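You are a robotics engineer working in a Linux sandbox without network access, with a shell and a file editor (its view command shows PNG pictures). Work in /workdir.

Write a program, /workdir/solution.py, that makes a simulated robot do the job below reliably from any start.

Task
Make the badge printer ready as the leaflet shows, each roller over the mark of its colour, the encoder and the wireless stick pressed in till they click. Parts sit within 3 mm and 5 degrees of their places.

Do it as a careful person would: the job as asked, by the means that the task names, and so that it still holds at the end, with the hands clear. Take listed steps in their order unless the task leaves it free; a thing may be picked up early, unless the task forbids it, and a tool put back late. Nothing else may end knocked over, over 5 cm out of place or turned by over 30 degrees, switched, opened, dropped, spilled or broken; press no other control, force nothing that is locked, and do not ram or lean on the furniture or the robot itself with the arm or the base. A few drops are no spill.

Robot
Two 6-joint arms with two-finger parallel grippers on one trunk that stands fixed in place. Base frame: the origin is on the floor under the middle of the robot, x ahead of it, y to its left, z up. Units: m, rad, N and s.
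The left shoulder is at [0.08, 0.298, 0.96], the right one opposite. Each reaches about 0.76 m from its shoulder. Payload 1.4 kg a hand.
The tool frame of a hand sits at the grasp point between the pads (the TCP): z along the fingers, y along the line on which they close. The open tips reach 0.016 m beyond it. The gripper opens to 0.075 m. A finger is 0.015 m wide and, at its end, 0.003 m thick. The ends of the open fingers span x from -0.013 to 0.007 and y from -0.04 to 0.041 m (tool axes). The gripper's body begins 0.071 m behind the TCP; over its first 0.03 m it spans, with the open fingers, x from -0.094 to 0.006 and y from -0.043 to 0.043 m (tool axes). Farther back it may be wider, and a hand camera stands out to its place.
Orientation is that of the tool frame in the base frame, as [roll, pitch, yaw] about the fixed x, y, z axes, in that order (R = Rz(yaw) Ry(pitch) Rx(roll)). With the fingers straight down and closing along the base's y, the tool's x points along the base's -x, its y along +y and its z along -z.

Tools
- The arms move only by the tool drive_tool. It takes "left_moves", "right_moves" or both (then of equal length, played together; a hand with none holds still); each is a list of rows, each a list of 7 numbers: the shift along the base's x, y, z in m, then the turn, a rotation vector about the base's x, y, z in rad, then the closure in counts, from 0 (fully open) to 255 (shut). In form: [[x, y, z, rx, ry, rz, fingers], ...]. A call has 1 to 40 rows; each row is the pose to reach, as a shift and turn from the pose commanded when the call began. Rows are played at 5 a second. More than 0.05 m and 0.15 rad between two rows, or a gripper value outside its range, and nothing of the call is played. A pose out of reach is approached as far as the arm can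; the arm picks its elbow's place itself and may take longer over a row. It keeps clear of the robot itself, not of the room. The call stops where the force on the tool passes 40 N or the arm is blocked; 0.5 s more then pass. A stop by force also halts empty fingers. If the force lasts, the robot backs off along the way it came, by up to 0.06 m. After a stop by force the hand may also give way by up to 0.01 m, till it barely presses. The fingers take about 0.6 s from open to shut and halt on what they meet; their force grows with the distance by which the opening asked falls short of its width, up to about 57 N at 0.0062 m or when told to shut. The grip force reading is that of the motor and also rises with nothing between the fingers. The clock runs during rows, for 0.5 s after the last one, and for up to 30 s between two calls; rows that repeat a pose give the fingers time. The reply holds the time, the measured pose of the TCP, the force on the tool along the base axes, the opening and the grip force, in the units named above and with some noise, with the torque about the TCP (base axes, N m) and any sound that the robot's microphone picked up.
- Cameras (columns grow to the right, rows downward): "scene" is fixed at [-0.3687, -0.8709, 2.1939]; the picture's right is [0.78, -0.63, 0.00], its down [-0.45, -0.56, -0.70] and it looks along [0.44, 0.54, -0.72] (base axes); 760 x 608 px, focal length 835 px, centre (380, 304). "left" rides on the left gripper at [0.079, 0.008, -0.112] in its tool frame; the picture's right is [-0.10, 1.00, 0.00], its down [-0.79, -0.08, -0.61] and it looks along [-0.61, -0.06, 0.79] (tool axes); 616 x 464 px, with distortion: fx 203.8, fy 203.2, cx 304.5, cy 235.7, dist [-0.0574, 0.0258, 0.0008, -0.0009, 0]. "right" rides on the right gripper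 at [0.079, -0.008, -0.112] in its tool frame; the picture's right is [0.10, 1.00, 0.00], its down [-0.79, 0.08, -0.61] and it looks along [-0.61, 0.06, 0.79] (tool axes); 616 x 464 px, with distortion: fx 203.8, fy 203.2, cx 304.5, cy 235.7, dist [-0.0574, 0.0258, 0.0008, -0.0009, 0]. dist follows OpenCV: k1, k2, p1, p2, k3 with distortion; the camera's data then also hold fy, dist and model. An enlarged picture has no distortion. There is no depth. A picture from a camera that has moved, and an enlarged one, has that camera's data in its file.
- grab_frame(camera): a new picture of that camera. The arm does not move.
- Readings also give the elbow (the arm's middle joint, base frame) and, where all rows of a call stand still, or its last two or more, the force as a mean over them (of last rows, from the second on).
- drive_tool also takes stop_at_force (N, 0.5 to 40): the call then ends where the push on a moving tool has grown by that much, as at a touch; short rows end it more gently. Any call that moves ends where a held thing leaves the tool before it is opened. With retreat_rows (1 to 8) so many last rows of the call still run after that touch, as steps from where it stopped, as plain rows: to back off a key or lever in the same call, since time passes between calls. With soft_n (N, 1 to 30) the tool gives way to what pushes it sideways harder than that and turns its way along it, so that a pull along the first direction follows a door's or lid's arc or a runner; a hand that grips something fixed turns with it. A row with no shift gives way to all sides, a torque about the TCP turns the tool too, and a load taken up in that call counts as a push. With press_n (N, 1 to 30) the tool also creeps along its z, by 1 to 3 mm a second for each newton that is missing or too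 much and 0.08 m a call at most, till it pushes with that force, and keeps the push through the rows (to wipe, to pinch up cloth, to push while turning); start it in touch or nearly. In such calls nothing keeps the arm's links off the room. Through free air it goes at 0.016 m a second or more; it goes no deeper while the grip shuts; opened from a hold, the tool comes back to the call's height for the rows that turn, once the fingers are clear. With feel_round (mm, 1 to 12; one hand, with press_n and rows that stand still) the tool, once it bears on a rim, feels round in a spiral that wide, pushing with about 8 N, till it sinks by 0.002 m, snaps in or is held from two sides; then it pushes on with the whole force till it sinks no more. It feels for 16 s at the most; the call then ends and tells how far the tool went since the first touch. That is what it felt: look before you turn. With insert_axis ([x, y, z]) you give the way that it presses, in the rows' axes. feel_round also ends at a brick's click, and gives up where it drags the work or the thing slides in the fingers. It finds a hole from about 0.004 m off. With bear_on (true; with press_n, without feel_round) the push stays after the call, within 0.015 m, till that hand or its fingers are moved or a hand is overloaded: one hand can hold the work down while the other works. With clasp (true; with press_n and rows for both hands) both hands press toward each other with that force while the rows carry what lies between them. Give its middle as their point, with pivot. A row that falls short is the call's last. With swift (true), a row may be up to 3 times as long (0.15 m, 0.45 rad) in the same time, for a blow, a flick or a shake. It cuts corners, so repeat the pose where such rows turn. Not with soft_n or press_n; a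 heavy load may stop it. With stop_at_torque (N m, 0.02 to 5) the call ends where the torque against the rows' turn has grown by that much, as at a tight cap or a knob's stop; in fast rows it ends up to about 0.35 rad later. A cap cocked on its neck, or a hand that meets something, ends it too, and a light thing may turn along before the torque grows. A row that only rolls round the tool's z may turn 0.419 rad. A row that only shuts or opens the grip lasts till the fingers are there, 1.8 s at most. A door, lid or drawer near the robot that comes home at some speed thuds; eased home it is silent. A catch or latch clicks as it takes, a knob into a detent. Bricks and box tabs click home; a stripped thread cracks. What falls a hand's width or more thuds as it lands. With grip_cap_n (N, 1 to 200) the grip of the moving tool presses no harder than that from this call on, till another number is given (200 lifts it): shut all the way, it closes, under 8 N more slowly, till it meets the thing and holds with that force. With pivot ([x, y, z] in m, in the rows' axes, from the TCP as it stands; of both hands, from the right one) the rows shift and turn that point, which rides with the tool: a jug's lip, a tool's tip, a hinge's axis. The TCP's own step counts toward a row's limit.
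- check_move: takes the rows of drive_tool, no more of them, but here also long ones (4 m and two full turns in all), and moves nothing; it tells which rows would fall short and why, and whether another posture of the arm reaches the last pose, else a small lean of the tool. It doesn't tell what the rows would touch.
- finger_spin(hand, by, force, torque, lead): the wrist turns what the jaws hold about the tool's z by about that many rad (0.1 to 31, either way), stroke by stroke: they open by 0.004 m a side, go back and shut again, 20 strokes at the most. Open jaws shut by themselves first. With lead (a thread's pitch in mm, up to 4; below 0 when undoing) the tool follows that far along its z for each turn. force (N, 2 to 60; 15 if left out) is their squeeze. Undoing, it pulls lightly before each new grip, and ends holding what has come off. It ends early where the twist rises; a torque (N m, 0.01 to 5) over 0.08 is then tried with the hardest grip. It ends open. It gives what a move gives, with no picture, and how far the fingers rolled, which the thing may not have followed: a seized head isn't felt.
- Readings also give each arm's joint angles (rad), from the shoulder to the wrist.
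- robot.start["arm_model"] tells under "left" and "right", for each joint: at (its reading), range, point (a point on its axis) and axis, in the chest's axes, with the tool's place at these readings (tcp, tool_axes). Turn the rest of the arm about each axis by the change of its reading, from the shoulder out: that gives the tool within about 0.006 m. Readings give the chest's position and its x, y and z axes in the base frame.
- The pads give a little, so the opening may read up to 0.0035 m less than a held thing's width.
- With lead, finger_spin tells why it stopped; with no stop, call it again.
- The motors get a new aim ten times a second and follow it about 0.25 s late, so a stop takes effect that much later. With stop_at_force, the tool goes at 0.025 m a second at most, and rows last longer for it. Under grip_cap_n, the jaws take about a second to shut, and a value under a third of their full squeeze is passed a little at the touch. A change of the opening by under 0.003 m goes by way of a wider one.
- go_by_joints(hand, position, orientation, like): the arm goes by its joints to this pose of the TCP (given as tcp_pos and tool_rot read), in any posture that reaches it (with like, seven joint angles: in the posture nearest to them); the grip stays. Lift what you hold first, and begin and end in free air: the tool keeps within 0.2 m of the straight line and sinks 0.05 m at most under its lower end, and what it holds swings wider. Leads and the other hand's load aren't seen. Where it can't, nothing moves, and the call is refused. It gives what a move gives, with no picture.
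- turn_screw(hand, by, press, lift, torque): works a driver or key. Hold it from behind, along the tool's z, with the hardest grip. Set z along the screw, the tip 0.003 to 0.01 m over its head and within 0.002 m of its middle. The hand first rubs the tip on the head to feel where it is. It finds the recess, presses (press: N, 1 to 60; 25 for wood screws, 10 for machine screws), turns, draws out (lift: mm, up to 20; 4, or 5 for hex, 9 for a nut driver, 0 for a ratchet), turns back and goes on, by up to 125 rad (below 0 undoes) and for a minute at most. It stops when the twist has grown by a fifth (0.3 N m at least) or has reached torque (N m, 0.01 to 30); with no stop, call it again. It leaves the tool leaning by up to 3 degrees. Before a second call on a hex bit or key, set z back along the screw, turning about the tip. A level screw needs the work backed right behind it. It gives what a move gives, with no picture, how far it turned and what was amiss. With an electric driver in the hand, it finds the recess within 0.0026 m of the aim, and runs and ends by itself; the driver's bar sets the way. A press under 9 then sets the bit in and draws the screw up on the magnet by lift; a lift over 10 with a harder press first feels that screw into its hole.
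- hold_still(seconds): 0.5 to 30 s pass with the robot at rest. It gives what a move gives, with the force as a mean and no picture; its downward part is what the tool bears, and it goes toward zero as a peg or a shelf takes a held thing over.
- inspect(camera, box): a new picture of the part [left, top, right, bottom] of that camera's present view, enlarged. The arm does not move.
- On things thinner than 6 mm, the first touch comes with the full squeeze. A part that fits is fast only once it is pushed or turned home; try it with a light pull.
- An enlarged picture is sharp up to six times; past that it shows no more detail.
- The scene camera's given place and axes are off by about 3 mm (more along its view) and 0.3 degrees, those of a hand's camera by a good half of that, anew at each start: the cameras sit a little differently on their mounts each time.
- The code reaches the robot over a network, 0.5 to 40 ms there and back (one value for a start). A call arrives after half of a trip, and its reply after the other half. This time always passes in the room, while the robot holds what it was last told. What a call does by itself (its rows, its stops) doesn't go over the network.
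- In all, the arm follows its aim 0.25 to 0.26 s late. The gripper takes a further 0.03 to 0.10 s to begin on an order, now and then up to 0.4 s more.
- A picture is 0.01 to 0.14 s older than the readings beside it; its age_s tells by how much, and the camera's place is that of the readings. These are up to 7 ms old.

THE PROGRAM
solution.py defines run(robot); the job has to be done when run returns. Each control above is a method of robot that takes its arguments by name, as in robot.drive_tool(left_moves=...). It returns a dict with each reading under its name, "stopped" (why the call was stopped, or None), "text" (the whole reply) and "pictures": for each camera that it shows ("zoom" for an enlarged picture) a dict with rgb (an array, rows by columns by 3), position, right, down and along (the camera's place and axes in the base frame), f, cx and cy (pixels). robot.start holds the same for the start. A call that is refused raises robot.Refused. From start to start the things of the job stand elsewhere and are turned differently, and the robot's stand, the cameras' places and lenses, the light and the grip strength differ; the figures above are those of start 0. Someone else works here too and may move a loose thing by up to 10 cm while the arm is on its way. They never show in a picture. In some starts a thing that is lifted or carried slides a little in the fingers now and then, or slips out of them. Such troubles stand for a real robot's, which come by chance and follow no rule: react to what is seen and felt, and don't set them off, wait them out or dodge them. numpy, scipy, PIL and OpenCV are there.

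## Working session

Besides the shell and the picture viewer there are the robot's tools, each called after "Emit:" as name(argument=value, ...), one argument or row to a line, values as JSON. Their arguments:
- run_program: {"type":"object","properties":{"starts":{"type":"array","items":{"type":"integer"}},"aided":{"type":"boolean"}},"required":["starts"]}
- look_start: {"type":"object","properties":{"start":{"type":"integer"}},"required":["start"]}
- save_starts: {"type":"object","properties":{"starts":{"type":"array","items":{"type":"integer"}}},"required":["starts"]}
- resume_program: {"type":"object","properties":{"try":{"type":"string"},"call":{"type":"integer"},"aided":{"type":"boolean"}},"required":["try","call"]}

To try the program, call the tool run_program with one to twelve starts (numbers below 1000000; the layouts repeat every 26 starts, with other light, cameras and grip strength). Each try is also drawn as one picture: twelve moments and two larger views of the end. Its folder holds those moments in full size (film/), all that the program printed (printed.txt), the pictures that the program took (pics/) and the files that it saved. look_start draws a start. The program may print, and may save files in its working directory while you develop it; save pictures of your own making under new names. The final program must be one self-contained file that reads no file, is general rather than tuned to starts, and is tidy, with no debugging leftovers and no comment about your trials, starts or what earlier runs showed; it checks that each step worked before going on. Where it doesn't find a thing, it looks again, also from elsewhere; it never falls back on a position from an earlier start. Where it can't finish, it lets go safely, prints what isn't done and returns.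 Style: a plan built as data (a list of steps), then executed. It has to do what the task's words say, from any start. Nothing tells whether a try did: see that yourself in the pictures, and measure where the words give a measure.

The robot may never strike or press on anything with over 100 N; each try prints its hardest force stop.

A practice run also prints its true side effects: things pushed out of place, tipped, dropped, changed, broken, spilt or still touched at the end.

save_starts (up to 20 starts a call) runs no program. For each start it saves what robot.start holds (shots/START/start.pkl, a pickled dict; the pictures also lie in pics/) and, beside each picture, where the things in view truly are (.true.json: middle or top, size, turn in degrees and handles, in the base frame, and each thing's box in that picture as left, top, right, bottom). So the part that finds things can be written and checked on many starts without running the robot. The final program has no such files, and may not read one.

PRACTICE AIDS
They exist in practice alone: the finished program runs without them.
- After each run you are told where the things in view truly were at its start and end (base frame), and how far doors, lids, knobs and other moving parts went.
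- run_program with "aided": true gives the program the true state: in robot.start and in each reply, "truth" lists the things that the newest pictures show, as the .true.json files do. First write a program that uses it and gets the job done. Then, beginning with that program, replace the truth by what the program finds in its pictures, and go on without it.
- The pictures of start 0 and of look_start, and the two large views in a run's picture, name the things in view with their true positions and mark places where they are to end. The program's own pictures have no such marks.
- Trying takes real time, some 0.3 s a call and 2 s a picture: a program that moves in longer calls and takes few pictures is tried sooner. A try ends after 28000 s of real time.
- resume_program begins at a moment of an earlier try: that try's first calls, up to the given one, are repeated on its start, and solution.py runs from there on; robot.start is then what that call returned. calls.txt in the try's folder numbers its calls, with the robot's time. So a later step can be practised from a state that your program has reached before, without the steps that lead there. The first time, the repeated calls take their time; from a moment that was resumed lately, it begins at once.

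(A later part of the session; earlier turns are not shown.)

```bash
cd /workdir/dev; cat src/h_job.py; cat devlog.py; cat mk.sh
```

```text
# ---------------------------------------------------------------- doing the job

def grip_doubt(along, across, pitch, other):
    """The doubt about a part between the pads, in the tool's axes."""
    return np.diag(np.r_[np.array([along, across, along]) * MM, np.array([other, pitch, other]) * DEG] ** 2)


JUST_GRIPPED, FIRM, SLID = grip_doubt(1.5, 0.8, 2, 1.2), grip_doubt(0.3, 0.2, 0.5, 0.3), grip_doubt(4, 0.8, 7, 1.2)
ASKEW = grip_doubt(7, 1.5, 12, 5)
HOVER, NUDGE, DRAG, ENTRIES, TURNS = 0.006, 5.0, 4.0, 16, 20
SPOTS = np.array(list(product(np.linspace(-4, 4, 21) * MM, repeat=2)))
IN_PLACE = limits(2.8, 2.8, 2.5, 3.5, 3.5)


def caught(misses, catch):
    """The chance that guides catch a part that seems to miss them by some shifts."""
    return 1 / (1 + np.sum((misses / catch) ** 4, -1))


def half_turns(seat, pose):
    return HALF_TURN if (inv(seat) @ pose)[0, 0] < 0 else np.eye(4)


class Job(Bench):
    """Takes the parts to their seats, and makes up for what goes wrong on the way."""

    # -- looking

    def fit_held(self, arm, view, hold, doubt, method):
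        to_part, view.pose = adjoint(inv(hold) @ frame(PAD)), arm.tool @ arm.mount
        return method([view], arm.held.shape, arm.tool @ hold, to_part @ doubt @ to_part.T, self.scene(arm.held) + arm.body())

    def find_hold(self, arm, holds):
        """Finds out how a part has come to lie in the fingers, where that may be far from each of some ways."""
        view = arm.picture_of(np.concatenate([carry(arm.tool @ hold, arm.held.block.corners) for hold in holds]), 30)
        fit = max((self.fit_held(arm, view, hold, ASKEW, align_widely) for hold in holds), key=lambda fit: fit.merit)
        if fit.merit > 0.27:
            arm.hold = inv(arm.tool) @ fit.pose
            arm.correct(0)

    def observe_held(self, arm, view):
        """Measures how a part lies in the fingers; it counts as slid only if that fits clearly better."""
        fits = [self.fit_held(arm, view, arm.hold, doubt, align) for doubt in (arm.hold_doubt, SLID, ASKEW)]
        fit = fits[np.argmax([fit.quality - odds for fit, odds in zip(fits, (0, 0.08, 0.16))])]
        if fit.quality > 0.27:
            arm.hold, arm.hold_doubt = inv(arm.tool) @ fit.pose, FIRM
            arm.correct(0)
        return fit.quality > 0.27

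    def look_at_held(self, arm):
        """Makes sure that a part is still in the hand; where it is too thin to be felt, by sight."""
        seen = self.observe_held(arm, arm.picture_of(carry(arm.held.pose, arm.held.block.corners), 25))
        if arm.gap < 0.5 * arm.grip or (not seen and arm.grip < 4 * MM):
            raise Lost("it slipped out of the fingers")

    def look_at(self, arm, part):
        """Measures where a part is, at first together with its holder; gives the merit of that."""
        thing = self.holder_of(part) or part
        size = np.sqrt(np.diag(self.belief.doubt(arm, thing.pose, thing))[:3].max())
        view = arm.picture_of(np.r_[carry(part.pose, part.block.corners), carry(thing.pose, thing.block.corners)], 14 + 3000 * size)
        merit = self.observe(arm, view, thing)
        if merit and thing is not part:
            self.observe(arm, view, part, widely=False)
        return merit

    def look_for(self, arm, part, least):
        """Makes sure that a part is where it was; where it is seen with too little merit, it is sought close by."""
        merit, thing, before = self.look_at(arm, part), self.holder_of(part) or part, part.pose
        if merit < least and thing.pose[2, 3] < TABLE + 0.02:
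            view = arm.picture(WHOLE)
            thing.merit = self.observe(arm, view, thing) + 0.1
            self.search([(arm, view)], thing, FAIR)
        if norm((part.pose - before)[:2, 3]) > 0.015 or abs(np.sin(heading(inv(before) @ part.pose))) > 0.15:
            raise Trouble("it has been moved")
        if not merit:
            raise Lost("it is not where it was")
        part.pose = part.pose @ half_turns(before, part.pose)

    def look_at_seat(self, arm, part):
        around = part.block.corners + np.sign(part.block.corners - part.block.middle) * (0.03, 0.03, 0)
        view = arm.picture_of(np.r_[carry(part.seat(), around), carry(part.pose, part.block.corners)], 6)
        if arm.held:
            self.observe_held(arm, view)
        self.observe(arm, view, self.printer)
        if part.base is not self.printer:
            self.observe(arm, view, part.base, widely=False)
        return view

    def is_seated(self, arm, part):
        """Looks at a part that has been let go at its seat; where it is hidden or seems amiss, also from higher up."""
        flip, amiss = half_turns(part.seat(), part.pose), 0
        for rise in (0.04, 0.025, 0.025):
            arm.glide(shifted(arm.tool, UP * rise))
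            self.put(part, part.seat() @ flip, level_doubt(0.4, 0.4), part.base)
            view = self.look_at_seat(arm, part)
            doubt, others = self.belief.doubt(arm, part.pose, part), self.scene(part) + arm.body()
            near, far = (align([view], part.shape, part.pose, doubt + more, others) for more in (0, spread(5, 6)))
            beside = np.any(np.abs(offset(part.seat() @ flip, far.pose)) > IN_PLACE)
            if beside and far.merit > max(near.merit + 0.07, 0.25) and not part.click:
                amiss += 1
                if amiss == 2:
                    self.put(part, far.pose, spread(1, 1), part.base)
                    return False
            elif max(near.merit, far.merit) > 0.25:
                self.observe(arm, view, part, widely=False)
                return True
        return True

    # -- handling

    def approach(self, arm, part, tool, opening):
        """Comes down, by sight, to a pose of the tool in a part's axes."""
        for other in self.arms:
            if other is not arm:
                other.fold(self.blocks())
        tips = carry(part.pose @ tool, fingers(0).corners)[:, 2].min()
        clear = carry(part.pose, part.shape.corners)[:, 2].max() - tips + 0.008
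        arm.opening = opening
        arm.travel(shifted(part.pose @ tool, UP * (clear + 0.035)), self.blocks())
        pads, fine = frame(PAD), np.diag(1 / limits(2, 1.2, 1.5, 2, 2))
        self.look_for(arm, part, SURE)
        arm.glide(shifted(part.pose @ tool, UP * clear))
        self.look_for(arm, part, DOUBTFUL)
        arm.settle(shifted(part.pose @ tool, UP * clear) @ pads, pads, fine / 2)
        arm.glide(part.pose @ tool)
        arm.settle(part.pose @ tool @ pads, pads, fine)

    def shove(self, part, shove, arm, tool):
        self.approach(arm, part, frame(shove.start) @ tool, 0)
        way, part.shoved = part.pose[:3, :3] @ shove.way, True
        if not shove.depth:
            arm.glide(shifted(part.pose @ tool, -UP * MM))
        force = part.weight * unit(way) / 2 + DRAG * (unit(way) / 2 - UP) * (not shove.depth)
        arm.drag(shifted(part.pose @ tool, way), force)
        self.put(part, part.pose @ shove.poses[-1], level_doubt(13, 12))
        arm.glide(shifted(arm.tool, part.pose[:3, :3] @ shove.start))
        arm.glide(shifted(arm.tool, UP * 0.05))
        if not self.look_at(arm, part):
            raise Lost("it is not where it was shoved")

    def pick(self, part, move):
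        arm = move.arm
        self.approach(arm, part, move.met, move.gap)
        arm.set_fingers(0)
        if not move.held_width - 0.005 < arm.gap < move.met_width + 0.003:
            part.misses += 1
            raise Lost("the fingers missed it")
        arm.held, arm.grip = part, arm.gap
        arm.hold = arm.first_hold = inv(move.held)
        arm.hold_doubt = JUST_GRIPPED
        for holder in self.holders:
            holder.load.pop(part, None)
        arm.glide(shifted(arm.tool, UP * LIFT))
        if move.met_width > move.held_width:
            self.find_hold(arm, [inv(move.held), inv(move.met)])

    def line_up(self, arm, part, gate):
        """Brings a part, by sight, to where a turn of the shoulder alone takes it down through a pose."""
        across = 0.4 * part.catch
        sizes = np.r_[across, across, 3 * MM, 1.7 * DEG, 1.7 * DEG, np.clip(across / norm(part.shape.high[:2]), 0.4 * DEG, 2 * DEG)]
        for left in range(4, -1, -1):
            self.look_at_seat(arm, part)
            dip = arm.motions(arm.hold)[:, 1]
            shear = np.eye(6) - np.outer(dip / dip[2] * (1, 1, 0, 1, 1, 1), np.eye(6)[2])
            goal, measure = gate() @ nudge(dip / dip[2] * HOVER), shear / sizes[:, None]
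            if not left or norm(measure @ offset(part.pose, goal)) < 1.3:
                return dip
            arm.settle(goal, arm.hold, measure, 3)

    def lower(self, arm, part, goal, beyond):
        """Lowers a part in short steps until it is down or goes no further; tells the height that is left."""
        urge, height = np.zeros(6), part.pose[2, 3] - goal[2, 3]
        while height > 0.0015:
            way, step = goal[:2, 3] - part.pose[:2, 3], min(height + beyond, 0.009)
            short = arm.follow(arm.line(arm.tool, shifted(arm.tool, np.r_[way, -step])), 0.004, urge=urge)
            before, height = height, part.pose[2, 3] - goal[2, 3]
            if before - height < 0.0012:
                break
            urge += 0.5 * short
        return height

    def press(self, arm, force):
        arm.follow(arm.line(arm.tool, shifted(arm.tool, -UP * 0.002)), 0.008, -UP * force)

    def push_home(self, arm, part, goal, beyond):
        """Takes a part down to a pose, with a push where it catches or has to click; tells whether it got there."""
        if part.click:
            for force in (part.click, 1.4 * part.click):
                self.press(arm, force)
                if "snap" in arm.heard or part.pose[2, 3] - goal[2, 3] > part.guide - 0.002:
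                    break
            return "snap" in arm.heard
        height = self.lower(arm, part, goal, beyond)
        while height > 0.0025:
            self.press(arm, NUDGE)
            before, height = height, self.lower(arm, part, goal, beyond)
            if before - height < 0.002:
                break
        self.look_at_seat(arm, part)
        return part.pose[2, 3] - goal[2, 3] < min(0.003, part.guide / 2)

    def insert(self, arm, part, station):
        """Tries to enter a part into its guides, each time where they are then likeliest to be."""
        flip = half_turns(part.seat(), station.pose)
        drop = station.drop * (not part.click)
        level, spot, odds = part.guide, np.zeros(2), np.exp(-norm(SPOTS, axis=1) / 0.0007)

        def goal(height):
            return part.seat() @ frame((*spot, height)) @ flip

        arm.heard = ""
        arm.travel(goal(level + 0.025) @ inv(arm.hold), self.blocks(part))
        self.look_at_seat(arm, part)
        for _ in range(ENTRIES):
            arm.glide(goal(level + HOVER) @ inv(arm.hold))
            dip = self.line_up(arm, part, lambda: goal(level))
            depth = part.pose[2, 3] - goal(level - 0.004)[2, 3]
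            arm.follow(np.array([arm.joints, arm.joints - np.eye(6)[1] * depth / dip[2]]), 0.004)
            tried = carry(inv(part.seat()), part.pose[:3, 3])[:2]
            if self.push_home(arm, part, goal(drop), 0.002 * (drop == 0)):
                return
            height = part.pose[2, 3] - part.seat()[2, 3]
            level = part.guide if height > part.guide - 0.008 else height
            odds *= 1 - 0.6 * caught(SPOTS - tried, part.catch)
            spot = SPOTS[np.argmax(caught(SPOTS[:, None] - SPOTS, part.catch) @ odds)]
            arm.glide(shifted(arm.tool, UP * (level + HOVER + 0.004 - height)))
        raise Trouble("it does not go in")

    def release(self, arm, station):
        arm.held = None
        arm.set_fingers(station.gaps[0])

    def seat(self, arm, part, station):
        self.insert(arm, part, station)
        self.release(arm, station)
        if not self.is_seated(arm, part):
            raise Trouble("it does not sit right")
        self.fitted[part] = part.place

    def set_down(self, arm, part, station):
        def resting(height):
            pose = station.tools[0] @ arm.hold
            return shifted(pose, UP * (TABLE + height - carry(pose, part.shape.corners)[:, 2].min()))

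        arm.travel(resting(0.025) @ inv(arm.hold), self.blocks(part))
        self.observe(arm, arm.picture(WHOLE), self.printer)
        self.look_at_held(arm)
        arm.glide(resting(0.008) @ inv(arm.hold))
        self.lower(arm, part, resting(0), 0.003)
        self.release(arm, station)
        self.put(part, station.pose, level_doubt(4, 4, station.pose))
        arm.glide(shifted(arm.tool, UP * 0.04))
        if not self.look_at(arm, part):
            raise Lost("it did not stay where it was put")

    def deliver(self, arm, wanted, to_seat):
        """Leaves a part at its seat, if asked to and the way it is held allows that, or else near a wanted pose."""
        part = arm.held
        self.look_at_held(arm)
        station = plan_release(arm, self.things(), self.ground, wanted, to_seat)
        if station is None:
            raise Stuck("there is no place to put it")
        (self.set_down if station.drop is None else self.seat)(arm, part, station)

    def expose(self, part):
        """Shoves a part that could not be taken when its turn comes, until that is easy; tells whether that is over."""
        later, bound = self.scene_for(part), EASY + 1 if part.shoved else HARD
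        if any(can_take(part, part.pose, Grasps.of(part, arms), self.arms, later, bound) for arms in ((), self.arms)):
            return True
        choice = plan_shove(part, self.arms, self.things(), self.ground, later)
        if choice:
            self.shove(part, *choice)
        return not choice

    def advance(self, part):
        """Does the next thing that brings a part nearer to its seat; tells whether it is there."""
        if self.expose(part):
            move = plan_move(part, self.arms, self.things(), self.ground)
            if move is None:
                raise Stuck("no grasp reaches it")
            self.pick(part, move)
            self.deliver(move.arm, move.target.pose, move.target.drop is not None)
        return part in self.fitted

    def persist(self, part, action):
        """Repeats an action on a part until it is done, and puts things right in between."""
        for _ in range(TURNS):
            holding = [arm for arm in self.arms if arm.held]
            try:
                if holding:
                    self.deliver(holding[0], part.pose, False)
                elif part.pose is None:
                    self.survey()
                elif action(part):
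                    return
            except Trouble as trouble:
                print(f"{part.name}: {trouble}")
                if isinstance(trouble, Lost):
                    self.lose(part)
        raise Stuck("too many attempts have failed")

    def lose(self, part):
        """Frees the fingers and gives up the place of a part; at first its holder's too, which may have been moved."""
        for arm in self.arms:
            arm.held = None
            if arm.opening == 0 and arm.gap > 1 * MM:
                arm.set_fingers(min(arm.gap + 0.01, FULL_GAP))
        holder = self.holder_of(part)
        if holder and part.misses > 1:
            del holder.load[part]
        self.forget(self.holder_of(part) or part)

    # -- the steps of the plan

    def gather(self):
        for part in self.parts.values():
            self.persist(part, self.expose)

    def fit(self, name):
        self.persist(self.parts[name], self.advance)

    def withdraw(self):
        """Lets go of what is still held, on the table, and takes both hands away."""
        for arm in self.arms:
            with suppress(Trouble, Stuck):
                if arm.held:
                    self.deliver(arm, arm.held.pose, False)
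            with suppress(Trouble):
                arm.fold(self.blocks())


PLAN = [
    ("find the printer and its parts", Job.survey),
    ("bring within reach what the finished printer would shut off", Job.gather),
    ("lay the red feed roller over the red mark", Job.fit, "feed roller"),
    ("lay the blue cleaning roller over the blue mark", Job.fit, "cleaning roller"),
    ("press the encoder in till it clicks", Job.fit, "encoder"),
    ("put the ribbon cassette in", Job.fit, "ribbon cassette"),
    ("put the hood on", Job.fit, "hood"),
    ("stand the hopper in its place", Job.fit, "hopper"),
    ("put the blank cards into the hopper", Job.fit, "card stack"),
    ("lay the weight on the cards", Job.fit, "card weight"),
    ("put the lid on the hopper", Job.fit, "hopper lid"),
    ("stand the catcher in its place", Job.fit, "catcher"),
    ("press the wireless stick in till it clicks", Job.fit, "wireless stick"),
]


def run(robot):
    job = Job(robot)
    for done, (_, action, *arguments) in enumerate(PLAN):
        try:
            action(job, *arguments)
        except (Trouble, Stuck) as trouble:
            print(f"Stopped: {trouble}. Not done: " + "; ".join(words for words, *_ in PLAN[done:]))
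            break
    else:
        print("The printer is ready.")
    job.withdraw()

# ======== development only
import pickle, time, traceback, sys
np.set_printoptions(precision=2,suppress=True,linewidth=200)
_out=open('log.txt','w'); say=print
def log(*a): say(*a,file=_out,flush=True)
def print(*a): log('SAY',*a); say('t%d'%LOG['time'],str(a[0])[:110])
SC=np.r_[[1/MM]*3,[1/DEG]*3]
LOG=dict(n=0,fits=[],moves=[],calls=0,time=0,rounds=[])
def f6(v): return '['+' '.join('%.1f'%x for x in v)+']'
def wrap(cls,name,after):
    old=getattr(cls,name)
    def new(self,*a,**k):
        r=old(self,*a,**k); after(self,r,*a,**k); return r
    setattr(cls,name,new)
wrap(Job,'__init__',lambda s,r,robot: LOG.update(job=s))
def _pic(self,r,box): LOG['n']+=1; r.n=LOG['n']
wrap(Arm,'picture',_pic)
_align=align
def align(views,shape,prior,cov,others=(),**k):
    fit=_align(views,shape,prior,cov,others,**k)
    who=sys._getframe(1); who=(who.f_back if who.f_code.co_name.startswith('<') else who).f_code.co_name
    if who in ('sightings','search_leaflet','max','align_widely'): return fit
    job=LOG['job']; names={id(t.shape):t.name for t in job.stock}; names[id(HAND_BODY)]='body'
    for g in range(77): names[id(fingers(g))]=g
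    nm=names.get(id(shape)) or next((h.name for h in job.holders if shape.solids[0] is h.shape.solids[0]),'?'); n=getattr(views[0],'n',0)
    if fit.count: log('    pic%d %s q%.2f n%d d%s sd%s'%(n,nm,fit.quality,fit.count,f6(offset(prior,fit.pose)*SC),f6(np.sqrt(np.diag(cov))*SC)))
    LOG['fits'].append(dict(n=n,name=nm,who=who,cam=views[0].pose,grey=views[0].grey,prior=prior,cov=cov,others=[(names.get(id(s)),T) for s,T in others],pose=fit.pose,q=fit.quality))
    return fit
_aw=align_widely
def align_widely(views,shape,prior,cov,others):
    fit=_aw(views,shape,prior,cov,others)
    if fit.count: log('    pic%d WIDE q%.2f n%d d%s sd%s'%(getattr(views[0],'n',0),fit.quality,fit.count,f6(offset(prior,fit.pose)*SC),f6(np.sqrt(np.diag(cov))*SC)))
    return fit
def _study(self,r,views):
    log('ROUND',[v.n for a,v in views],' '.join('%s%.2f'%(t.name.split()[-1][:4],t.merit) for t in self.stock if t.merit and t not in self.fitted))
    LOG['rounds'].append(dict(views=[dict(n=v.n,arm=a.name,cam=a.tool@a.mount,tool=a.tool,grey=a.grey,motors=a.motors,mount=a.mount) for a,v in views],poses={t.name:t.pose for t in self.things()}))
wrap(Bench,'study',_study)
wrap(Bench,'survey',lambda s,r: log('FOUND',', '.join('%s %s'%(t.name,f6([*t.pose[:2,3]/MM,heading(t.pose)/DEG])) for t in s.things())))
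_follow=Arm.follow
def follow(self,route,pace,push=None,urge=0.0):
    free=pace!=.004
    q0=self.joints.copy(); sag=self.sag.copy(); st=self.sticking.copy(); r=_follow(self,route,pace,push,urge)
    T=self.frames(route[-1])[-1]; way=np.sign(route[-1]-route[-2])
    LOG['moves'].append(dict(arm=self.name,q0=q0,want=route[-1],got=self.joints.copy(),motors=self.motors.copy(),way=way,sag=sag,st=st,free=free,pace=pace,held=self.held and self.held.name,n=LOG['n']))
    log('  %s p%d%s dq%s miss%s mm%s gap%.1f t%.0f c%d'%(self.name[0],pace/MM,'' if push is None else ' push%d'%-push[2],f6((route[-1]-q0)/DEG),f6((self.joints-route[-1])/DEG),f6((self.tool[:3,3]-T[:3,3])/MM),self.gap/MM,LOG['time'],LOG['calls']),
          'REL'+f6(offset(self.held.seat(),self.held.pose)*SC) if self.held and norm(self.held.pose[:2,3]-self.held.seat()[:2,3])<.03 else '')
    return r
Arm.follow=follow
def _call(self,reply,control,**k):
    LOG['calls']+=1; LOG['time']=reply.get('time',LOG['time'])
    x=[l for l in reply.get('text','').split('\n') if not l.startswith(('left','right','time','chest','stops so far'))]
    if control!='inspect' and (x or reply.get('stopped')): log('   !!',x)
wrap(Arm,'call',_call)
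wrap(Arm,'set_fingers',lambda s,r,o: log('  fingers %.1f -> %.1f'%(o/MM,s.gap/MM)))
_plan=plan_move
def plan_move(part,*a):
    t0=time.time(); m=_plan(part,*a)
    if m is None: log('PLAN',part.name,'none'); return m
    d=lambda T: 'tilt%d%s q%s'%(np.arccos(-T[2,2])/DEG+.5,'du'[int(T[2,0]>0)],np.round(m.arm.joints_for(T)/DEG).astype(int))
    sk=' skew%d/%d'%((np.arctan2(m.met[1,1],m.met[0,1])/DEG+45.5)%90-45,round(np.arcsin(m.met[2,1])/DEG)) if m.met_width!=m.held_width else ''
    log('PLAN',part.name,m.arm.name,'cost%.1f w%d gap %d%s'%(m.cost,m.met_width/MM+.5,m.gap/MM,sk),d(m.source.pose@m.met),'->',d(m.target.pose@m.held),'to',f6(m.target.pose[:3,3]*1000),'STAND'*int(m.target.pose[2,2]<.5),'c%d'%LOG['calls'],'%.1fs'%(time.time()-t0))
    return m
_rel=plan_release
def plan_release(arm,*a):
    s=_rel(arm,*a); log('RELEASE',s and 'cost%.1f gap%d drop%s at%s'%(s.costs[0],s.gaps[0]/MM,s.drop,f6([*s.pose[:2,3]/MM,heading(s.pose)/DEG])),'wanted',f6([*a[2][:2,3]/MM,heading(a[2])/DEG]))
    if a[3] and (s is None or s.drop is None): say('t%d'%LOG['time'],'regrasp',arm.held.name)
    return s
def _seated(self,r,arm,part):
    T=part.seat()@half_turns(part.seat(),part.pose); d=offset(T,part.pose)*SC; log('DONE',part.name,r,f6(d),'t%d'%LOG['time'])
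wrap(Job,'is_seated',_seated)
_run=run
def run(robot):
    try: _run(robot)
    except Exception: say(traceback.format_exc()[-600:])
    finally: pickle.dump({k:v for k,v in LOG.items() if k!='job'},open('log.pkl','wb'))
_shv=plan_shove
def plan_shove(part,*a):
    t0=time.time(); r=_shv(part,*a)
    if r is None: log('SHOVE none'); return r
    sh,arm,tool=r; T=part.pose@tool; E=part.pose@sh.poses[-1]
    log('SHOVE',part.name,arm.name,'side' if sh.depth else 'top','from',f6([*part.pose[:2,3]/MM,heading(part.pose)/DEG]),'to',f6([*E[:2,3]/MM,heading(E)/DEG]),'at',f6(sh.point/MM),'tilt%d'%(np.arccos(-T[2,2])/DEG),np.round(arm.joints_for(T)/DEG),'c%d'%LOG['calls'],'%.0fs'%(time.time()-t0))
    return r
wrap(Job,'shove',lambda s,r,part,*a: log('SHOVED',f6([*part.pose[:2,3]/MM,heading(part.pose)/DEG])))
#!/bin/bash
# usage: mk.sh extra.py...
cd /workdir/dev
python - "$@" <<'P'
import sys,glob,json
s=''.join(open(f).read() for f in sorted(glob.glob('src/*.py')))
for f in sys.argv[1:]:
    if f=='aided.py':
        L={int(k):{n:[*e['centre'][:2],e['yaw']] for n,e in v.items()} for k,v in json.load(open('layouts.json')).items()}
        L[4].update({'badge printer':[.58,.13,-90],'stick stand':L[4]['wireless stick']}); L[8]['badge printer']=[.53,.18,-90]
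        s+='\nLAY='+repr(L)+'\n'
    s+='\n'+open(f).read()
open('../solution.py','w').write(s); compile(s,'s','exec')
P
```

```bash
cd /workdir/dev; ls -la ../ ; ls runs/024_start59 | head; grep -nE "^(ROUND|FOUND|PLAN|RELEASE|SHOVE|DONE|SAY)|!!" runs/024_start59/log.txt | cut -c1-260 | head -70
```

```text
total 136
drwxr-xr-x  7 agent agent   4096 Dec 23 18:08 .
drwxr-xr-x 22 root  root    4096 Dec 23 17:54 ..
drwxr-xr-x  7 agent agent   4096 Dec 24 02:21 dev
drwxr-xr-x  2 agent agent   4096 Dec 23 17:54 pics
drwxr-xr-x 67 agent agent   4096 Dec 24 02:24 runs
drwxr-xr-x 42 agent agent   4096 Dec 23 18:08 shots
-rw-r--r--  1 agent agent 109883 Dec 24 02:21 solution.py
drwxr-xr-x  3 agent agent   4096 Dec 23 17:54 start0ls: cannot access 'runs/024_start59': No such file or directory
grep: runs/024_start59/log.txt: No such file or directory
```

```bash
cd /workdir; ls runs/024_start59 | head; grep -nE "^(ROUND|FOUND|PLAN|RELEASE|SHOVE|DONE|SAY)|!!" runs/024_start59/log.txt | cut -c1-260 | head -70
```

```text
calls.txt
film
film.png
log.pkl
log.txt
pics
printed.txt
solution.py
12:ROUND [5, 6, 7, 8] prin1.00 leaf0.68 enco0.60 hood0.81 stac0.79 catc0.68
31:ROUND [9, 10, 11, 12] prin1.00 leaf0.68 rest0.66 stan0.69 enco0.60 cass0.48 hood0.81 hopp0.83 stac0.79 weig0.56 lid0.53 catc0.71
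32:SHOVE card stack right top from [715.8 -194.0 169.7] to [703.3 -262.8 169.7] at [0.0 0.0 20.0] tilt35 [  9.  73.  34.  40.   7. 102.] c20 11s
49:SHOVED [708.4 -264.8 168.0]
50:SHOVE card stack right side from [708.4 -264.8 168.0] to [723.4 -231.2 157.5] at [18.9 43.0 8.0] tilt45 [-10.  73.  41.  29. -28.  58.] c36 3s
61:SHOVED [720.8 -230.2 152.1]
62:SHOVE card stack right top from [720.8 -230.2 152.1] to [723.4 -300.1 152.1] at [0.0 0.0 20.0] tilt35 [  6.  73.  32.  41.   7. 102.] c46 2s
74:SHOVED [726.7 -299.4 150.8]
75:SHOVE card stack right top from [726.7 -299.4 150.8] to [696.7 -299.8 150.8] at [0.0 0.0 20.0] tilt45 [-3. 69. 47. 19. -4. 87.] c57 2s
87:SHOVED [699.4 -295.9 151.7]
88:PLAN feed roller right cost1.1 w22 gap 39 tilt35d q[51 61 48 62 33 75] -> tilt35d q[29 56 46 46 15 25] to [589.2 -64.1 813.4]  c68 0.1s
104:RELEASE cost0.7 gap29 drop0.003 at[588.9 -64.2 -1.7] wanted [589.2 -64.1 -1.8]
105:   !! ['stopped in row 18 (right hand): the held thing left the tool; the commanded pose is now the measured one']
106:SAY feed roller: it slipped out of the fingers
123:ROUND [29, 30, 31, 32] prin1.00 leaf0.68 rest0.45 stan0.45 enco0.62 cass0.59 hood0.83 hopp0.45 stac0.74 weig0.45 lid0.45 catc0.70
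153:ROUND [33, 34, 35, 36] prin1.00 leaf0.68 rest0.76 stan0.60 enco0.70 cass0.59 hood0.83 hopp0.78 stac0.74 weig0.58 lid0.52 catc0.73
168:ROUND [37, 38, 39, 40] prin1.00 leaf0.68 rest0.76 stan0.66 roll0.61 enco0.70 cass0.63 hood0.83 hopp0.78 stac0.74 weig0.58 lid0.52 catc0.73
169:FOUND printer [589.5 -86.1 -1.5], leaflet [878.0 -60.8 -0.4], roller rest [454.0 69.8 -27.1], stick stand [476.3 -119.7 -0.8], feed roller [509.1 -118.1 87.2], cleaning roller [464.9 91.1 -27.1], encoder [571.7 -309.0 65.4], ribbon cassette [504.0 275.3 61
170:SHOVE none
171:PLAN feed roller none
172:SAY Stopped: no grasp reaches it. Not done: lay the red feed roller over the red mark; lay the blue cleaning roller over the blue mark; press the encoder in till it clicks; put the ribbon cassette in; put the hood on; stand the hopper in its place; put the
```

```bash
cd /workdir; sed -n 30,108p runs/024_start59/log.txt | cut -c1-220; sed -n 169p runs/024_start59/log.txt; cat runs/024_start59/printed.txt
```

```text
    pic12 hopper lid q0.72 n8 d[-0.0 0.0 -0.0 -0.0 0.0 -0.0] sd[0.6 0.5 0.8 0.2 0.2 0.7]
ROUND [9, 10, 11, 12] prin1.00 leaf0.68 rest0.66 stan0.69 enco0.60 cass0.48 hood0.81 hopp0.83 stac0.79 weig0.56 lid0.53 catc0.71
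SHOVE card stack right top from [715.8 -194.0 169.7] to [703.3 -262.8 169.7] at [0.0 0.0 20.0] tilt35 [  9.  73.  34.  40.   7. 102.] c20 11s
  l p28 dq[27.0 -9.7 29.2 -23.6 -3.2 -20.7] miss[0.1 -0.0 -0.2 0.4 -0.1 0.4] mm[-1.6 0.3 0.8] gap0.0 t65 c21 
  r p28 dq[-21.2 57.1 -36.1 -42.9 -0.2 71.7] miss[0.2 0.4 -0.6 0.5 -0.2 0.3] mm[-0.4 2.9 -1.2] gap0.0 t71 c22 
    pic13 card stack q0.67 n56 d[-8.0 3.4 0.4 0.2 0.4 -0.4] sd[3.1 3.9 3.2 0.4 0.4 1.1]
  r p8 dq[-0.5 4.2 -2.0 -3.1 0.7 -0.7] miss[0.1 -0.0 0.4 0.1 0.1 -0.4] mm[-2.5 1.2 -2.7] gap0.0 t73 c24 
    pic14 card stack q0.61 n58 d[-1.1 1.8 0.2 0.2 0.3 -0.2] sd[0.8 1.3 0.9 0.3 0.3 0.3]
  r p5 dq[-0.3 0.0 0.0 -0.8 0.0 0.2] miss[0.0 -0.0 0.0 0.3 -0.0 0.1] mm[-1.0 0.3 -0.6] gap0.0 t75 c26 
  r p8 dq[0.0 0.5 -0.1 -0.5 0.3 0.1] miss[0.0 -0.2 0.5 -0.8 0.2 -0.1] mm[1.4 -0.2 0.9] gap0.0 t77 c27 
  r p5 dq[0.0 0.0 0.0 0.4 -0.2 0.0] miss[-0.0 0.0 -0.0 -0.4 -0.2 0.0] mm[1.4 0.3 1.0] gap0.0 t78 c28 
  r p5 dq[0.0 0.0 0.0 0.4 0.0 0.0] miss[0.1 -0.0 0.3 -0.0 0.1 0.0] mm[-1.3 0.3 -1.9] gap0.0 t80 c29 
  r p5 dq[0.0 0.0 0.0 -0.5 0.0 0.0] miss[-0.0 0.0 -0.1 -0.2 -0.1 -0.1] mm[0.8 -0.0 0.6] gap0.0 t81 c30 
  r p5 dq[0.0 0.0 0.0 0.2 0.0 0.0] miss[-0.0 -0.0 0.1 -0.2 0.0 0.1] mm[0.4 -0.3 0.1] gap0.0 t83 c31 
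  r p8 dq[0.0 0.6 -0.7 0.6 0.1 0.0] miss[-0.0 -0.1 0.0 -0.1 0.0 0.0] mm[0.7 -0.4 1.6] gap0.0 t84 c32 
  r p4 dq[-7.0 -5.9 12.1 -6.6 -4.0 -5.9] miss[-0.5 -0.4 0.8 0.1 0.5 -0.3] mm[-2.8 -7.2 -1.7] gap0.0 t90 c33 
  r p8 dq[0.0 -0.3 -0.0 0.4 0.0 0.0] miss[0.1 -0.8 0.2 -0.3 -0.2 0.1] mm[2.3 1.2 7.6] gap0.0 t92 c34 
  r p8 dq[0.0 -4.8 -2.5 7.3 0.0 0.0] miss[-0.0 0.2 -0.3 0.5 -0.0 -0.1] mm[-0.7 0.0 -1.1] gap0.0 t95 c35 
    pic15 WIDE q0.71 n47 d[-2.6 2.6 -1.8 0.0 -0.0 -1.7] sd[13.5 14.3 1.5 0.3 0.3 12.0]
SHOVED [708.4 -264.8 168.0]
SHOVE card stack right side from [708.4 -264.8 168.0] to [723.4 -231.2 157.5] at [18.9 43.0 8.0] tilt45 [-10.  73.  41.  29. -28.  58.] c36 3s
  r p28 dq[-12.7 4.4 0.1 -6.1 -32.5 -37.7] miss[0.0 -0.0 0.5 0.1 0.4 -0.2] mm[-2.1 -0.2 -3.6] gap0.0 t103 c37 
    pic16 card stack q0.79 n49 d[0.7 -3.6 -1.0 -0.1 -0.2 0.1] sd[1.5 2.5 1.7 0.4 0.4 0.4]
  r p8 dq[0.3 4.0 -0.1 -4.3 -0.4 0.4] miss[-0.1 0.3 -0.1 0.4 0.1 -0.0] mm[-1.3 -0.7 -2.9] gap0.0 t106 c39 
    pic17 card stack q0.78 n43 d[0.8 -1.9 0.2 -0.0 0.0 0.1] sd[0.8 1.3 0.9 0.3 0.3 0.3]
  r p5 dq[0.0 0.0 0.0 -0.6 -1.1 0.0] miss[-0.1 -0.1 0.1 -0.4 0.3 0.0] mm[0.9 -1.9 0.1] gap0.0 t108 c41 
  r p8 dq[0.3 2.2 -0.0 -1.8 0.7 0.0] miss[-0.1 0.1 -0.2 0.4 -0.1 -0.1] mm[-0.6 -0.5 -0.1] gap0.0 t110 c42 
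  r p4 dq[5.1 0.1 0.2 -2.6 3.2 4.6] miss[0.1 0.1 0.3 0.2 -0.4 0.2] mm[-2.6 2.2 -2.2] gap0.0 t114 c43 
  r p8 dq[-0.8 -0.5 1.0 -0.2 -0.5 -0.7] miss[-0.0 -0.3 0.8 -0.5 0.1 -0.1] mm[-1.4 -0.1 -1.1] gap0.0 t116 c44 
  r p8 dq[-0.0 -6.1 0.2 5.9 -0.0 -0.0] miss[0.0 0.3 -0.1 0.5 -0.0 0.0] mm[-1.8 0.5 -3.1] gap0.0 t119 c45 
    pic18 WIDE q0.84 n32 d[2.5 1.9 0.2 -0.0 -0.0 -5.5] sd[13.5 14.1 1.3 0.3 0.3 12.0]
SHOVED [720.8 -230.2 152.1]
SHOVE card stack right top from [720.8 -230.2 152.1] to [723.4 -300.1 152.1] at [0.0 0.0 20.0] tilt35 [  6.  73.  32.  41.   7. 102.] c46 2s
  r p28 dq[12.4 2.5 -12.8 13.1 33.7 39.8] miss[0.0 0.5 -1.0 0.6 0.0 0.3] mm[0.7 0.3 -0.6] gap0.0 t127 c47 
    pic19 card stack q0.72 n73 d[-1.0 -0.8 -0.9 -0.1 0.2 0.3] sd[2.0 2.3 1.4 0.3 0.3 0.7]
  r p8 dq[-0.1 2.8 2.7 -5.9 -0.2 -0.6] miss[-0.0 -0.2 0.7 -0.5 -0.3 -0.1] mm[-1.4 0.6 -1.7] gap0.0 t130 c49 
    pic20 card stack q0.63 n62 d[-0.1 0.6 0.2 -0.0 0.1 -0.0] sd[1.0 1.2 0.8 0.3 0.2 0.3]
  r p8 dq[-0.0 0.5 -0.2 -0.4 0.3 0.1] miss[0.0 -0.1 0.3 0.2 0.0 -0.0] mm[-1.7 0.4 -1.3] gap0.0 t131 c51 
  r p5 dq[0.0 0.0 0.0 -0.5 0.0 0.0] miss[-0.1 0.1 -0.2 -0.0 -0.2 -0.1] mm[0.6 -0.0 0.3] gap0.0 t132 c52 
  r p8 dq[0.0 0.4 -0.0 -0.2 0.1 0.1] miss[-0.0 -0.4 0.2 -0.5 -0.0 -0.0] mm[2.0 0.1 4.5] gap0.0 t134 c53 
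  r p4 dq[-7.2 0.9 -1.2 0.5 -4.1 -6.0] miss[-0.5 -0.0 0.4 -0.4 0.2 0.0] mm[-0.4 -6.6 -1.5] gap0.0 t140 c54 
  r p8 dq[-0.0 -0.3 -0.0 0.4 -0.0 -0.0] miss[0.1 0.1 -0.0 0.1 -0.1 0.1] mm[-0.4 1.9 -0.8] gap0.0 t141 c55 
  r p8 dq[-0.0 -4.4 -2.7 7.2 -0.0 -0.0] miss[0.1 -0.6 1.2 -0.8 -0.0 -0.0] mm[-1.1 0.9 -0.2] gap0.0 t144 c56 
    pic21 WIDE q0.77 n53 d[-2.0 -1.0 -0.5 0.1 0.0 -1.6] sd[13.4 13.9 1.3 0.3 0.3 12.0]
SHOVED [726.7 -299.4 150.8]
SHOVE card stack right top from [726.7 -299.4 150.8] to [696.7 -299.8 150.8] at [0.0 0.0 20.0] tilt45 [-3. 69. 47. 19. -4. 87.] c57 2s
  r p28 dq[-1.4 -4.1 16.7 -22.6 -6.6 -8.1] miss[0.0 0.3 0.3 0.2 0.0 -0.1] mm[-2.8 0.3 -5.8] gap0.0 t151 c58 
    pic22 card stack q0.64 n56 d[1.5 -0.2 0.0 -0.1 -0.1 0.2] sd[1.7 2.2 1.3 0.3 0.3 0.4]
  r p8 dq[-0.0 3.6 0.4 -4.7 -0.2 0.1] miss[0.1 0.4 -0.4 0.6 -0.1 0.2] mm[-1.0 1.0 -3.4] gap0.0 t154 c60 
    pic23 card stack q0.56 n45 d[0.5 -0.5 0.1 -0.0 0.0 0.1] sd[0.9 1.2 0.8 0.3 0.2 0.3]
  r p5 dq[-0.3 0.0 0.0 -0.7 -1.0 -0.2] miss[0.1 -0.0 -0.1 0.3 0.1 -0.3] mm[-0.5 1.5 -0.3] gap0.0 t155 c62 
  r p8 dq[0.1 0.2 0.5 -0.8 0.9 0.1] miss[-0.1 0.2 -0.5 0.2 -0.2 -0.1] mm[1.0 -0.7 0.5] gap0.0 t157 c63 
  r p8 dq[0.1 0.3 0.4 -0.7 0.2 0.1] miss[-0.1 -0.1 -0.2 -0.1 -0.1 -0.1] mm[1.3 -0.5 2.4] gap0.0 t158 c64 
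  r p4 dq[-0.3 -6.7 14.1 -7.1 -0.1 -0.1] miss[0.1 -0.1 0.6 -0.1 -0.4 -0.6] mm[-3.0 2.7 -2.2] gap0.0 t164 c65 
  r p8 dq[-0.0 -0.4 0.1 0.4 -0.0 -0.0] miss[0.1 -0.2 -0.1 -0.2 -0.2 0.1] mm[1.7 0.9 3.7] gap0.0 t166 c66 
  r p8 dq[-0.0 -6.3 -0.5 6.8 -0.0 -0.0] miss[0.1 -0.0 -0.0 0.2 -0.0 -0.1] mm[-0.4 0.7 -0.0] gap0.0 t169 c67 
    pic24 WIDE q0.85 n46 d[-0.4 -6.0 -0.7 -0.0 -0.0 0.8] sd[13.4 13.8 1.2 0.3 0.3 12.0]
SHOVED [699.4 -295.9 151.7]
PLAN feed roller right cost1.1 w22 gap 39 tilt35d q[51 61 48 62 33 75] -> tilt35d q[29 56 46 46 15 25] to [589.2 -64.1 813.4]  c68 0.1s
  r p28 dq[54.4 1.3 -18.5 53.1 38.0 -11.6] miss[0.2 -0.0 0.2 -0.3 -0.1 0.2] mm[-0.9 1.7 -0.9] gap40.0 t177 c69 
    pic25 roller rest q0.48 n151 d[3.6 -3.7 0.5 -0.1 0.1 -0.2] sd[2.4 2.0 2.0 0.4 0.4 0.5]
    pic25 roller rest q0.48 n154 d[3.5 -3.7 0.6 -0.0 0.2 -0.2] sd[4.3 4.2 4.0 0.7 0.7 0.8]
    pic25 feed roller q0.40 n16 d[0.1 0.4 -0.1 0.0 -0.0 -0.3] sd[1.0 1.0 0.4 0.2 0.2 1.0]
    pic26 roller rest q0.57 n90 d[0.1 -0.0 -0.1 0.0 -0.0 -0.0] sd[0.3 0.2 0.2 0.2 0.1 0.1]
  r p8 dq[-0.6 2.2 3.7 -5.6 0.1 -0.1] miss[0.0 -0.8 1.2 -1.2 -0.1 -0.3] mm[0.1 0.7 1.7] gap40.0 t181 c72 
    pic27 roller rest q0.47 n160 d[-0.9 -0.7 0.0 0.1 0.0 0.2] sd[1.1 0.8 0.7 0.2 0.2 0.2]
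    pic27 roller rest q0.48 n161 d[-1.0 -0.7 0.1 0.1 0.1 0.2] sd[3.7 3.6 3.6 0.6 0.6 0.6]
    pic27 feed roller q0.34 n13 d[0.1 -0.0 -0.1 0.0 0.0 0.1] sd[0.5 0.3 0.4 0.2 0.2 0.3]
  r p8 dq[0.0 2.7 1.0 -3.0 0.0 0.2] miss[0.0 -0.2 0.2 -0.4 0.1 -0.1] mm[0.7 0.6 0.9] gap40.0 t184 c74 
  fingers 0.0 -> 20.3
  r p8 dq[-0.0 -3.1 -2.4 5.5 -0.0 -0.0] miss[-0.1 -0.0 0.8 -0.3 -0.0 -0.0] mm[-1.4 -2.4 -3.3] gap20.3 t189 c76 
    pic28 feed roller q0.38 n20 d[-0.4 0.0 -0.9 -0.0 0.0 0.3] sd[1.5 0.8 1.5 1.2 2.0 1.2]
    pic28 feed roller q0.38 n20 d[-0.4 0.0 -0.9 -0.0 0.0 0.3] sd[4.0 0.8 4.0 1.2 7.0 1.2]
    pic28 feed roller q0.38 n20 d[-0.4 0.0 -0.9 -0.4 -0.0 0.3] sd[7.0 1.5 7.0 5.0 12.0 5.0]
RELEASE cost0.7 gap29 drop0.003 at[588.9 -64.2 -1.7] wanted [589.2 -64.1 -1.8]
   !! ['stopped in row 18 (right hand): the held thing left the tool; the commanded pose is now the measured one']
SAY feed roller: it slipped out of the fingers
  r p8 dq[-0.0 0.1 -8.1 8.0 -0.0 -0.0] miss[-0.1 0.6 -3.0 2.1 -0.0 0.1] mm[1.8 0.4 8.5] gap0.0 t196 c79 
  r p28 dq[-3.6 -31.5 20.3 8.2 -3.6 -6.0] miss[-0.1 0.0 -0.6 0.2 -0.4 -0.0] mm[0.6 0.5 2.7] gap0.0 t202 c82 
FOUND printer [589.5 -86.1 -1.5], leaflet [878.0 -60.8 -0.4], roller rest [454.0 69.8 -27.1], stick stand [476.3 -119.7 -0.8], feed roller [509.1 -118.1 87.2], cleaning roller [464.9 91.1 -27.1], encoder [571.7 -309.0 65.4], ribbon cassette [504.0 275.3 61.7], hood [681.3 239.5 -1.1], hopper [389.1 -394.2 26.2], card stack [701.5 -297.1 152.0], card weight [520.6 -404.7 73.6], hopper lid [429.3 -247.0 172.3], catcher [653.4 -403.8 59.8], wireless stick [476.3 -119.7 -0.8]
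t193 feed roller: it slipped out of the fingers
t233 Stopped: no grasp reaches it. Not done: lay the red feed roller over the red mark; lay the blue cleaning rolle
```

View /workdir/runs/024_start59/film.png

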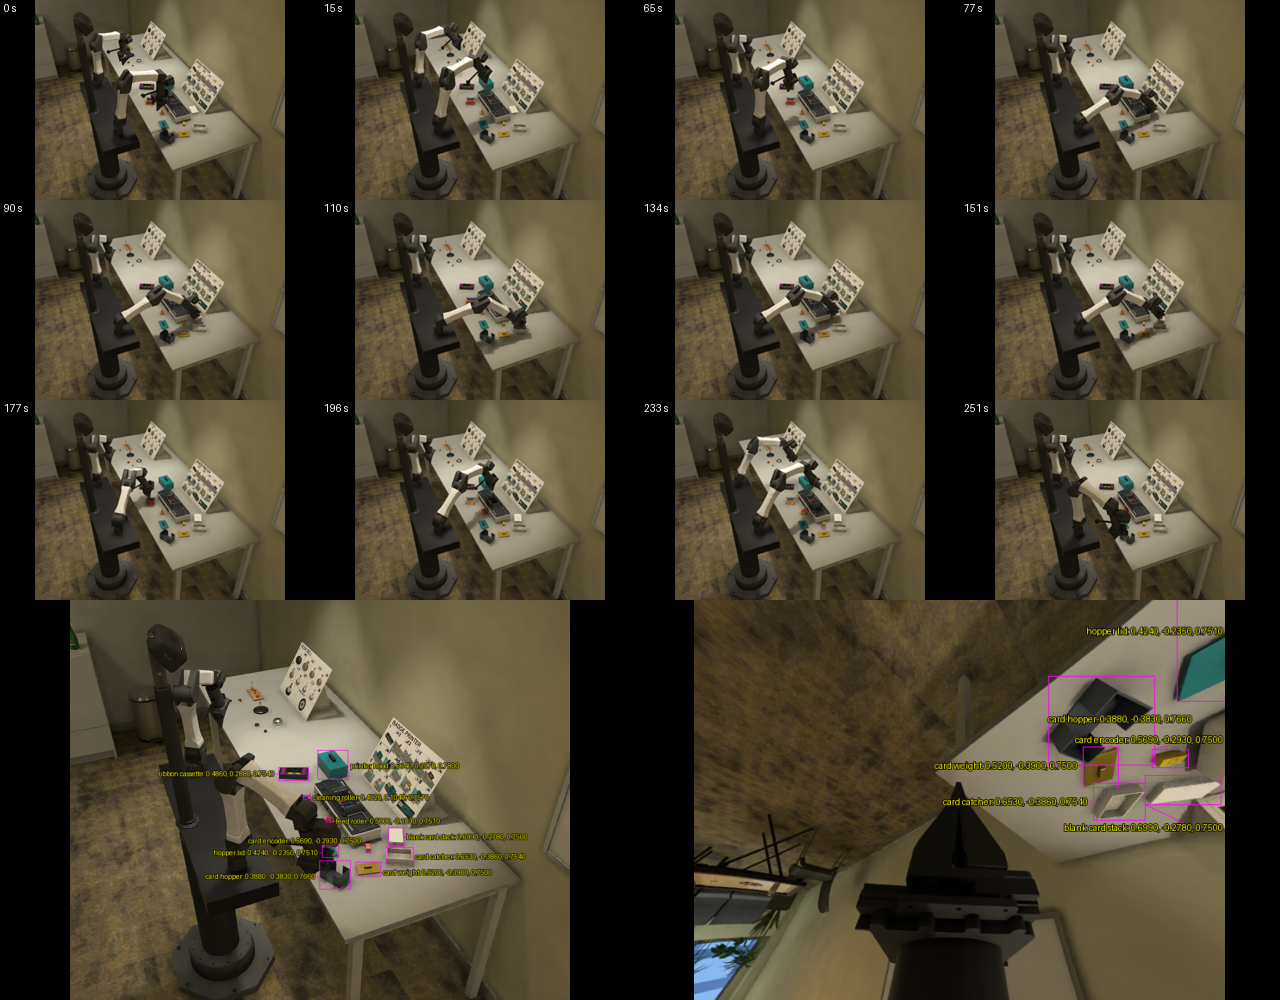

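```bash
cd /workdir; for d in runs/*/; do if grep -qE "left the tool|slipped" $d/log.txt $d/printed.txt 2>/dev/null; then echo == $d; grep -hE "left the tool|slipped|thud" $d/log.txt 2>/dev/null | cut -c1-200 | head -6; fi; done; ls runs
```

```text
== runs/017_start4/
   !! ['stopped in row 11 (left hand): the held thing left the tool; the commanded pose is now the measured one']
SAY encoder: it slipped out of the fingers
   !! ['heard: thud', 'stopped in row 10 (right hand): the held thing left the tool; the commanded pose is now the measured one']
SAY card weight: it slipped out of the fingers
   !! ['heard: thud', 'stopped in row 16 (right hand): the held thing left the tool; the commanded pose is now the measured one']
== runs/022_start28/
   !! ['heard: thud', 'stopped in row 11 (right hand): the held thing left the tool; the commanded pose is now the measured one']
SAY card stack: it slipped out of the fingers
== runs/023_start56/
   !! ['stopped in row 7 (right hand): the held thing left the tool; the commanded pose is now the measured one']
SAY card stack: it slipped out of the fingers
== runs/024_start59/
   !! ['stopped in row 18 (right hand): the held thing left the tool; the commanded pose is now the measured one']
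SAY feed roller: it slipped out of the fingers
002_start0
004_start0
005_start1
005_start10
005_start12
005_start15
005_start35
005_start44
005_start5
005_start9
006_start13
006_start14
006_start9
007_start9
008_start13
008_start14
009_start0
009_start11
009_start15
009_start16
009_start19
009_start2
009_start3
009_start4
009_start5
009_start6
009_start7
009_start8
010_start16
011_start1
012_start0
012_start2
012_start5
012_start9
013_start2
014_start2
015_start0
015_start5
015_start9
016_start1
016_start12
016_start14
016_start4
017_start1
017_start12
017_start14
017_start4
018_start8
019_start16
020_start11
021_start11
022_start28
022_start29
022_start30
022_start32
022_start36
022_start40
023_start56
023_start57
023_start61
023_start64
024_start59
024_start60
024_start63
024_start67
```

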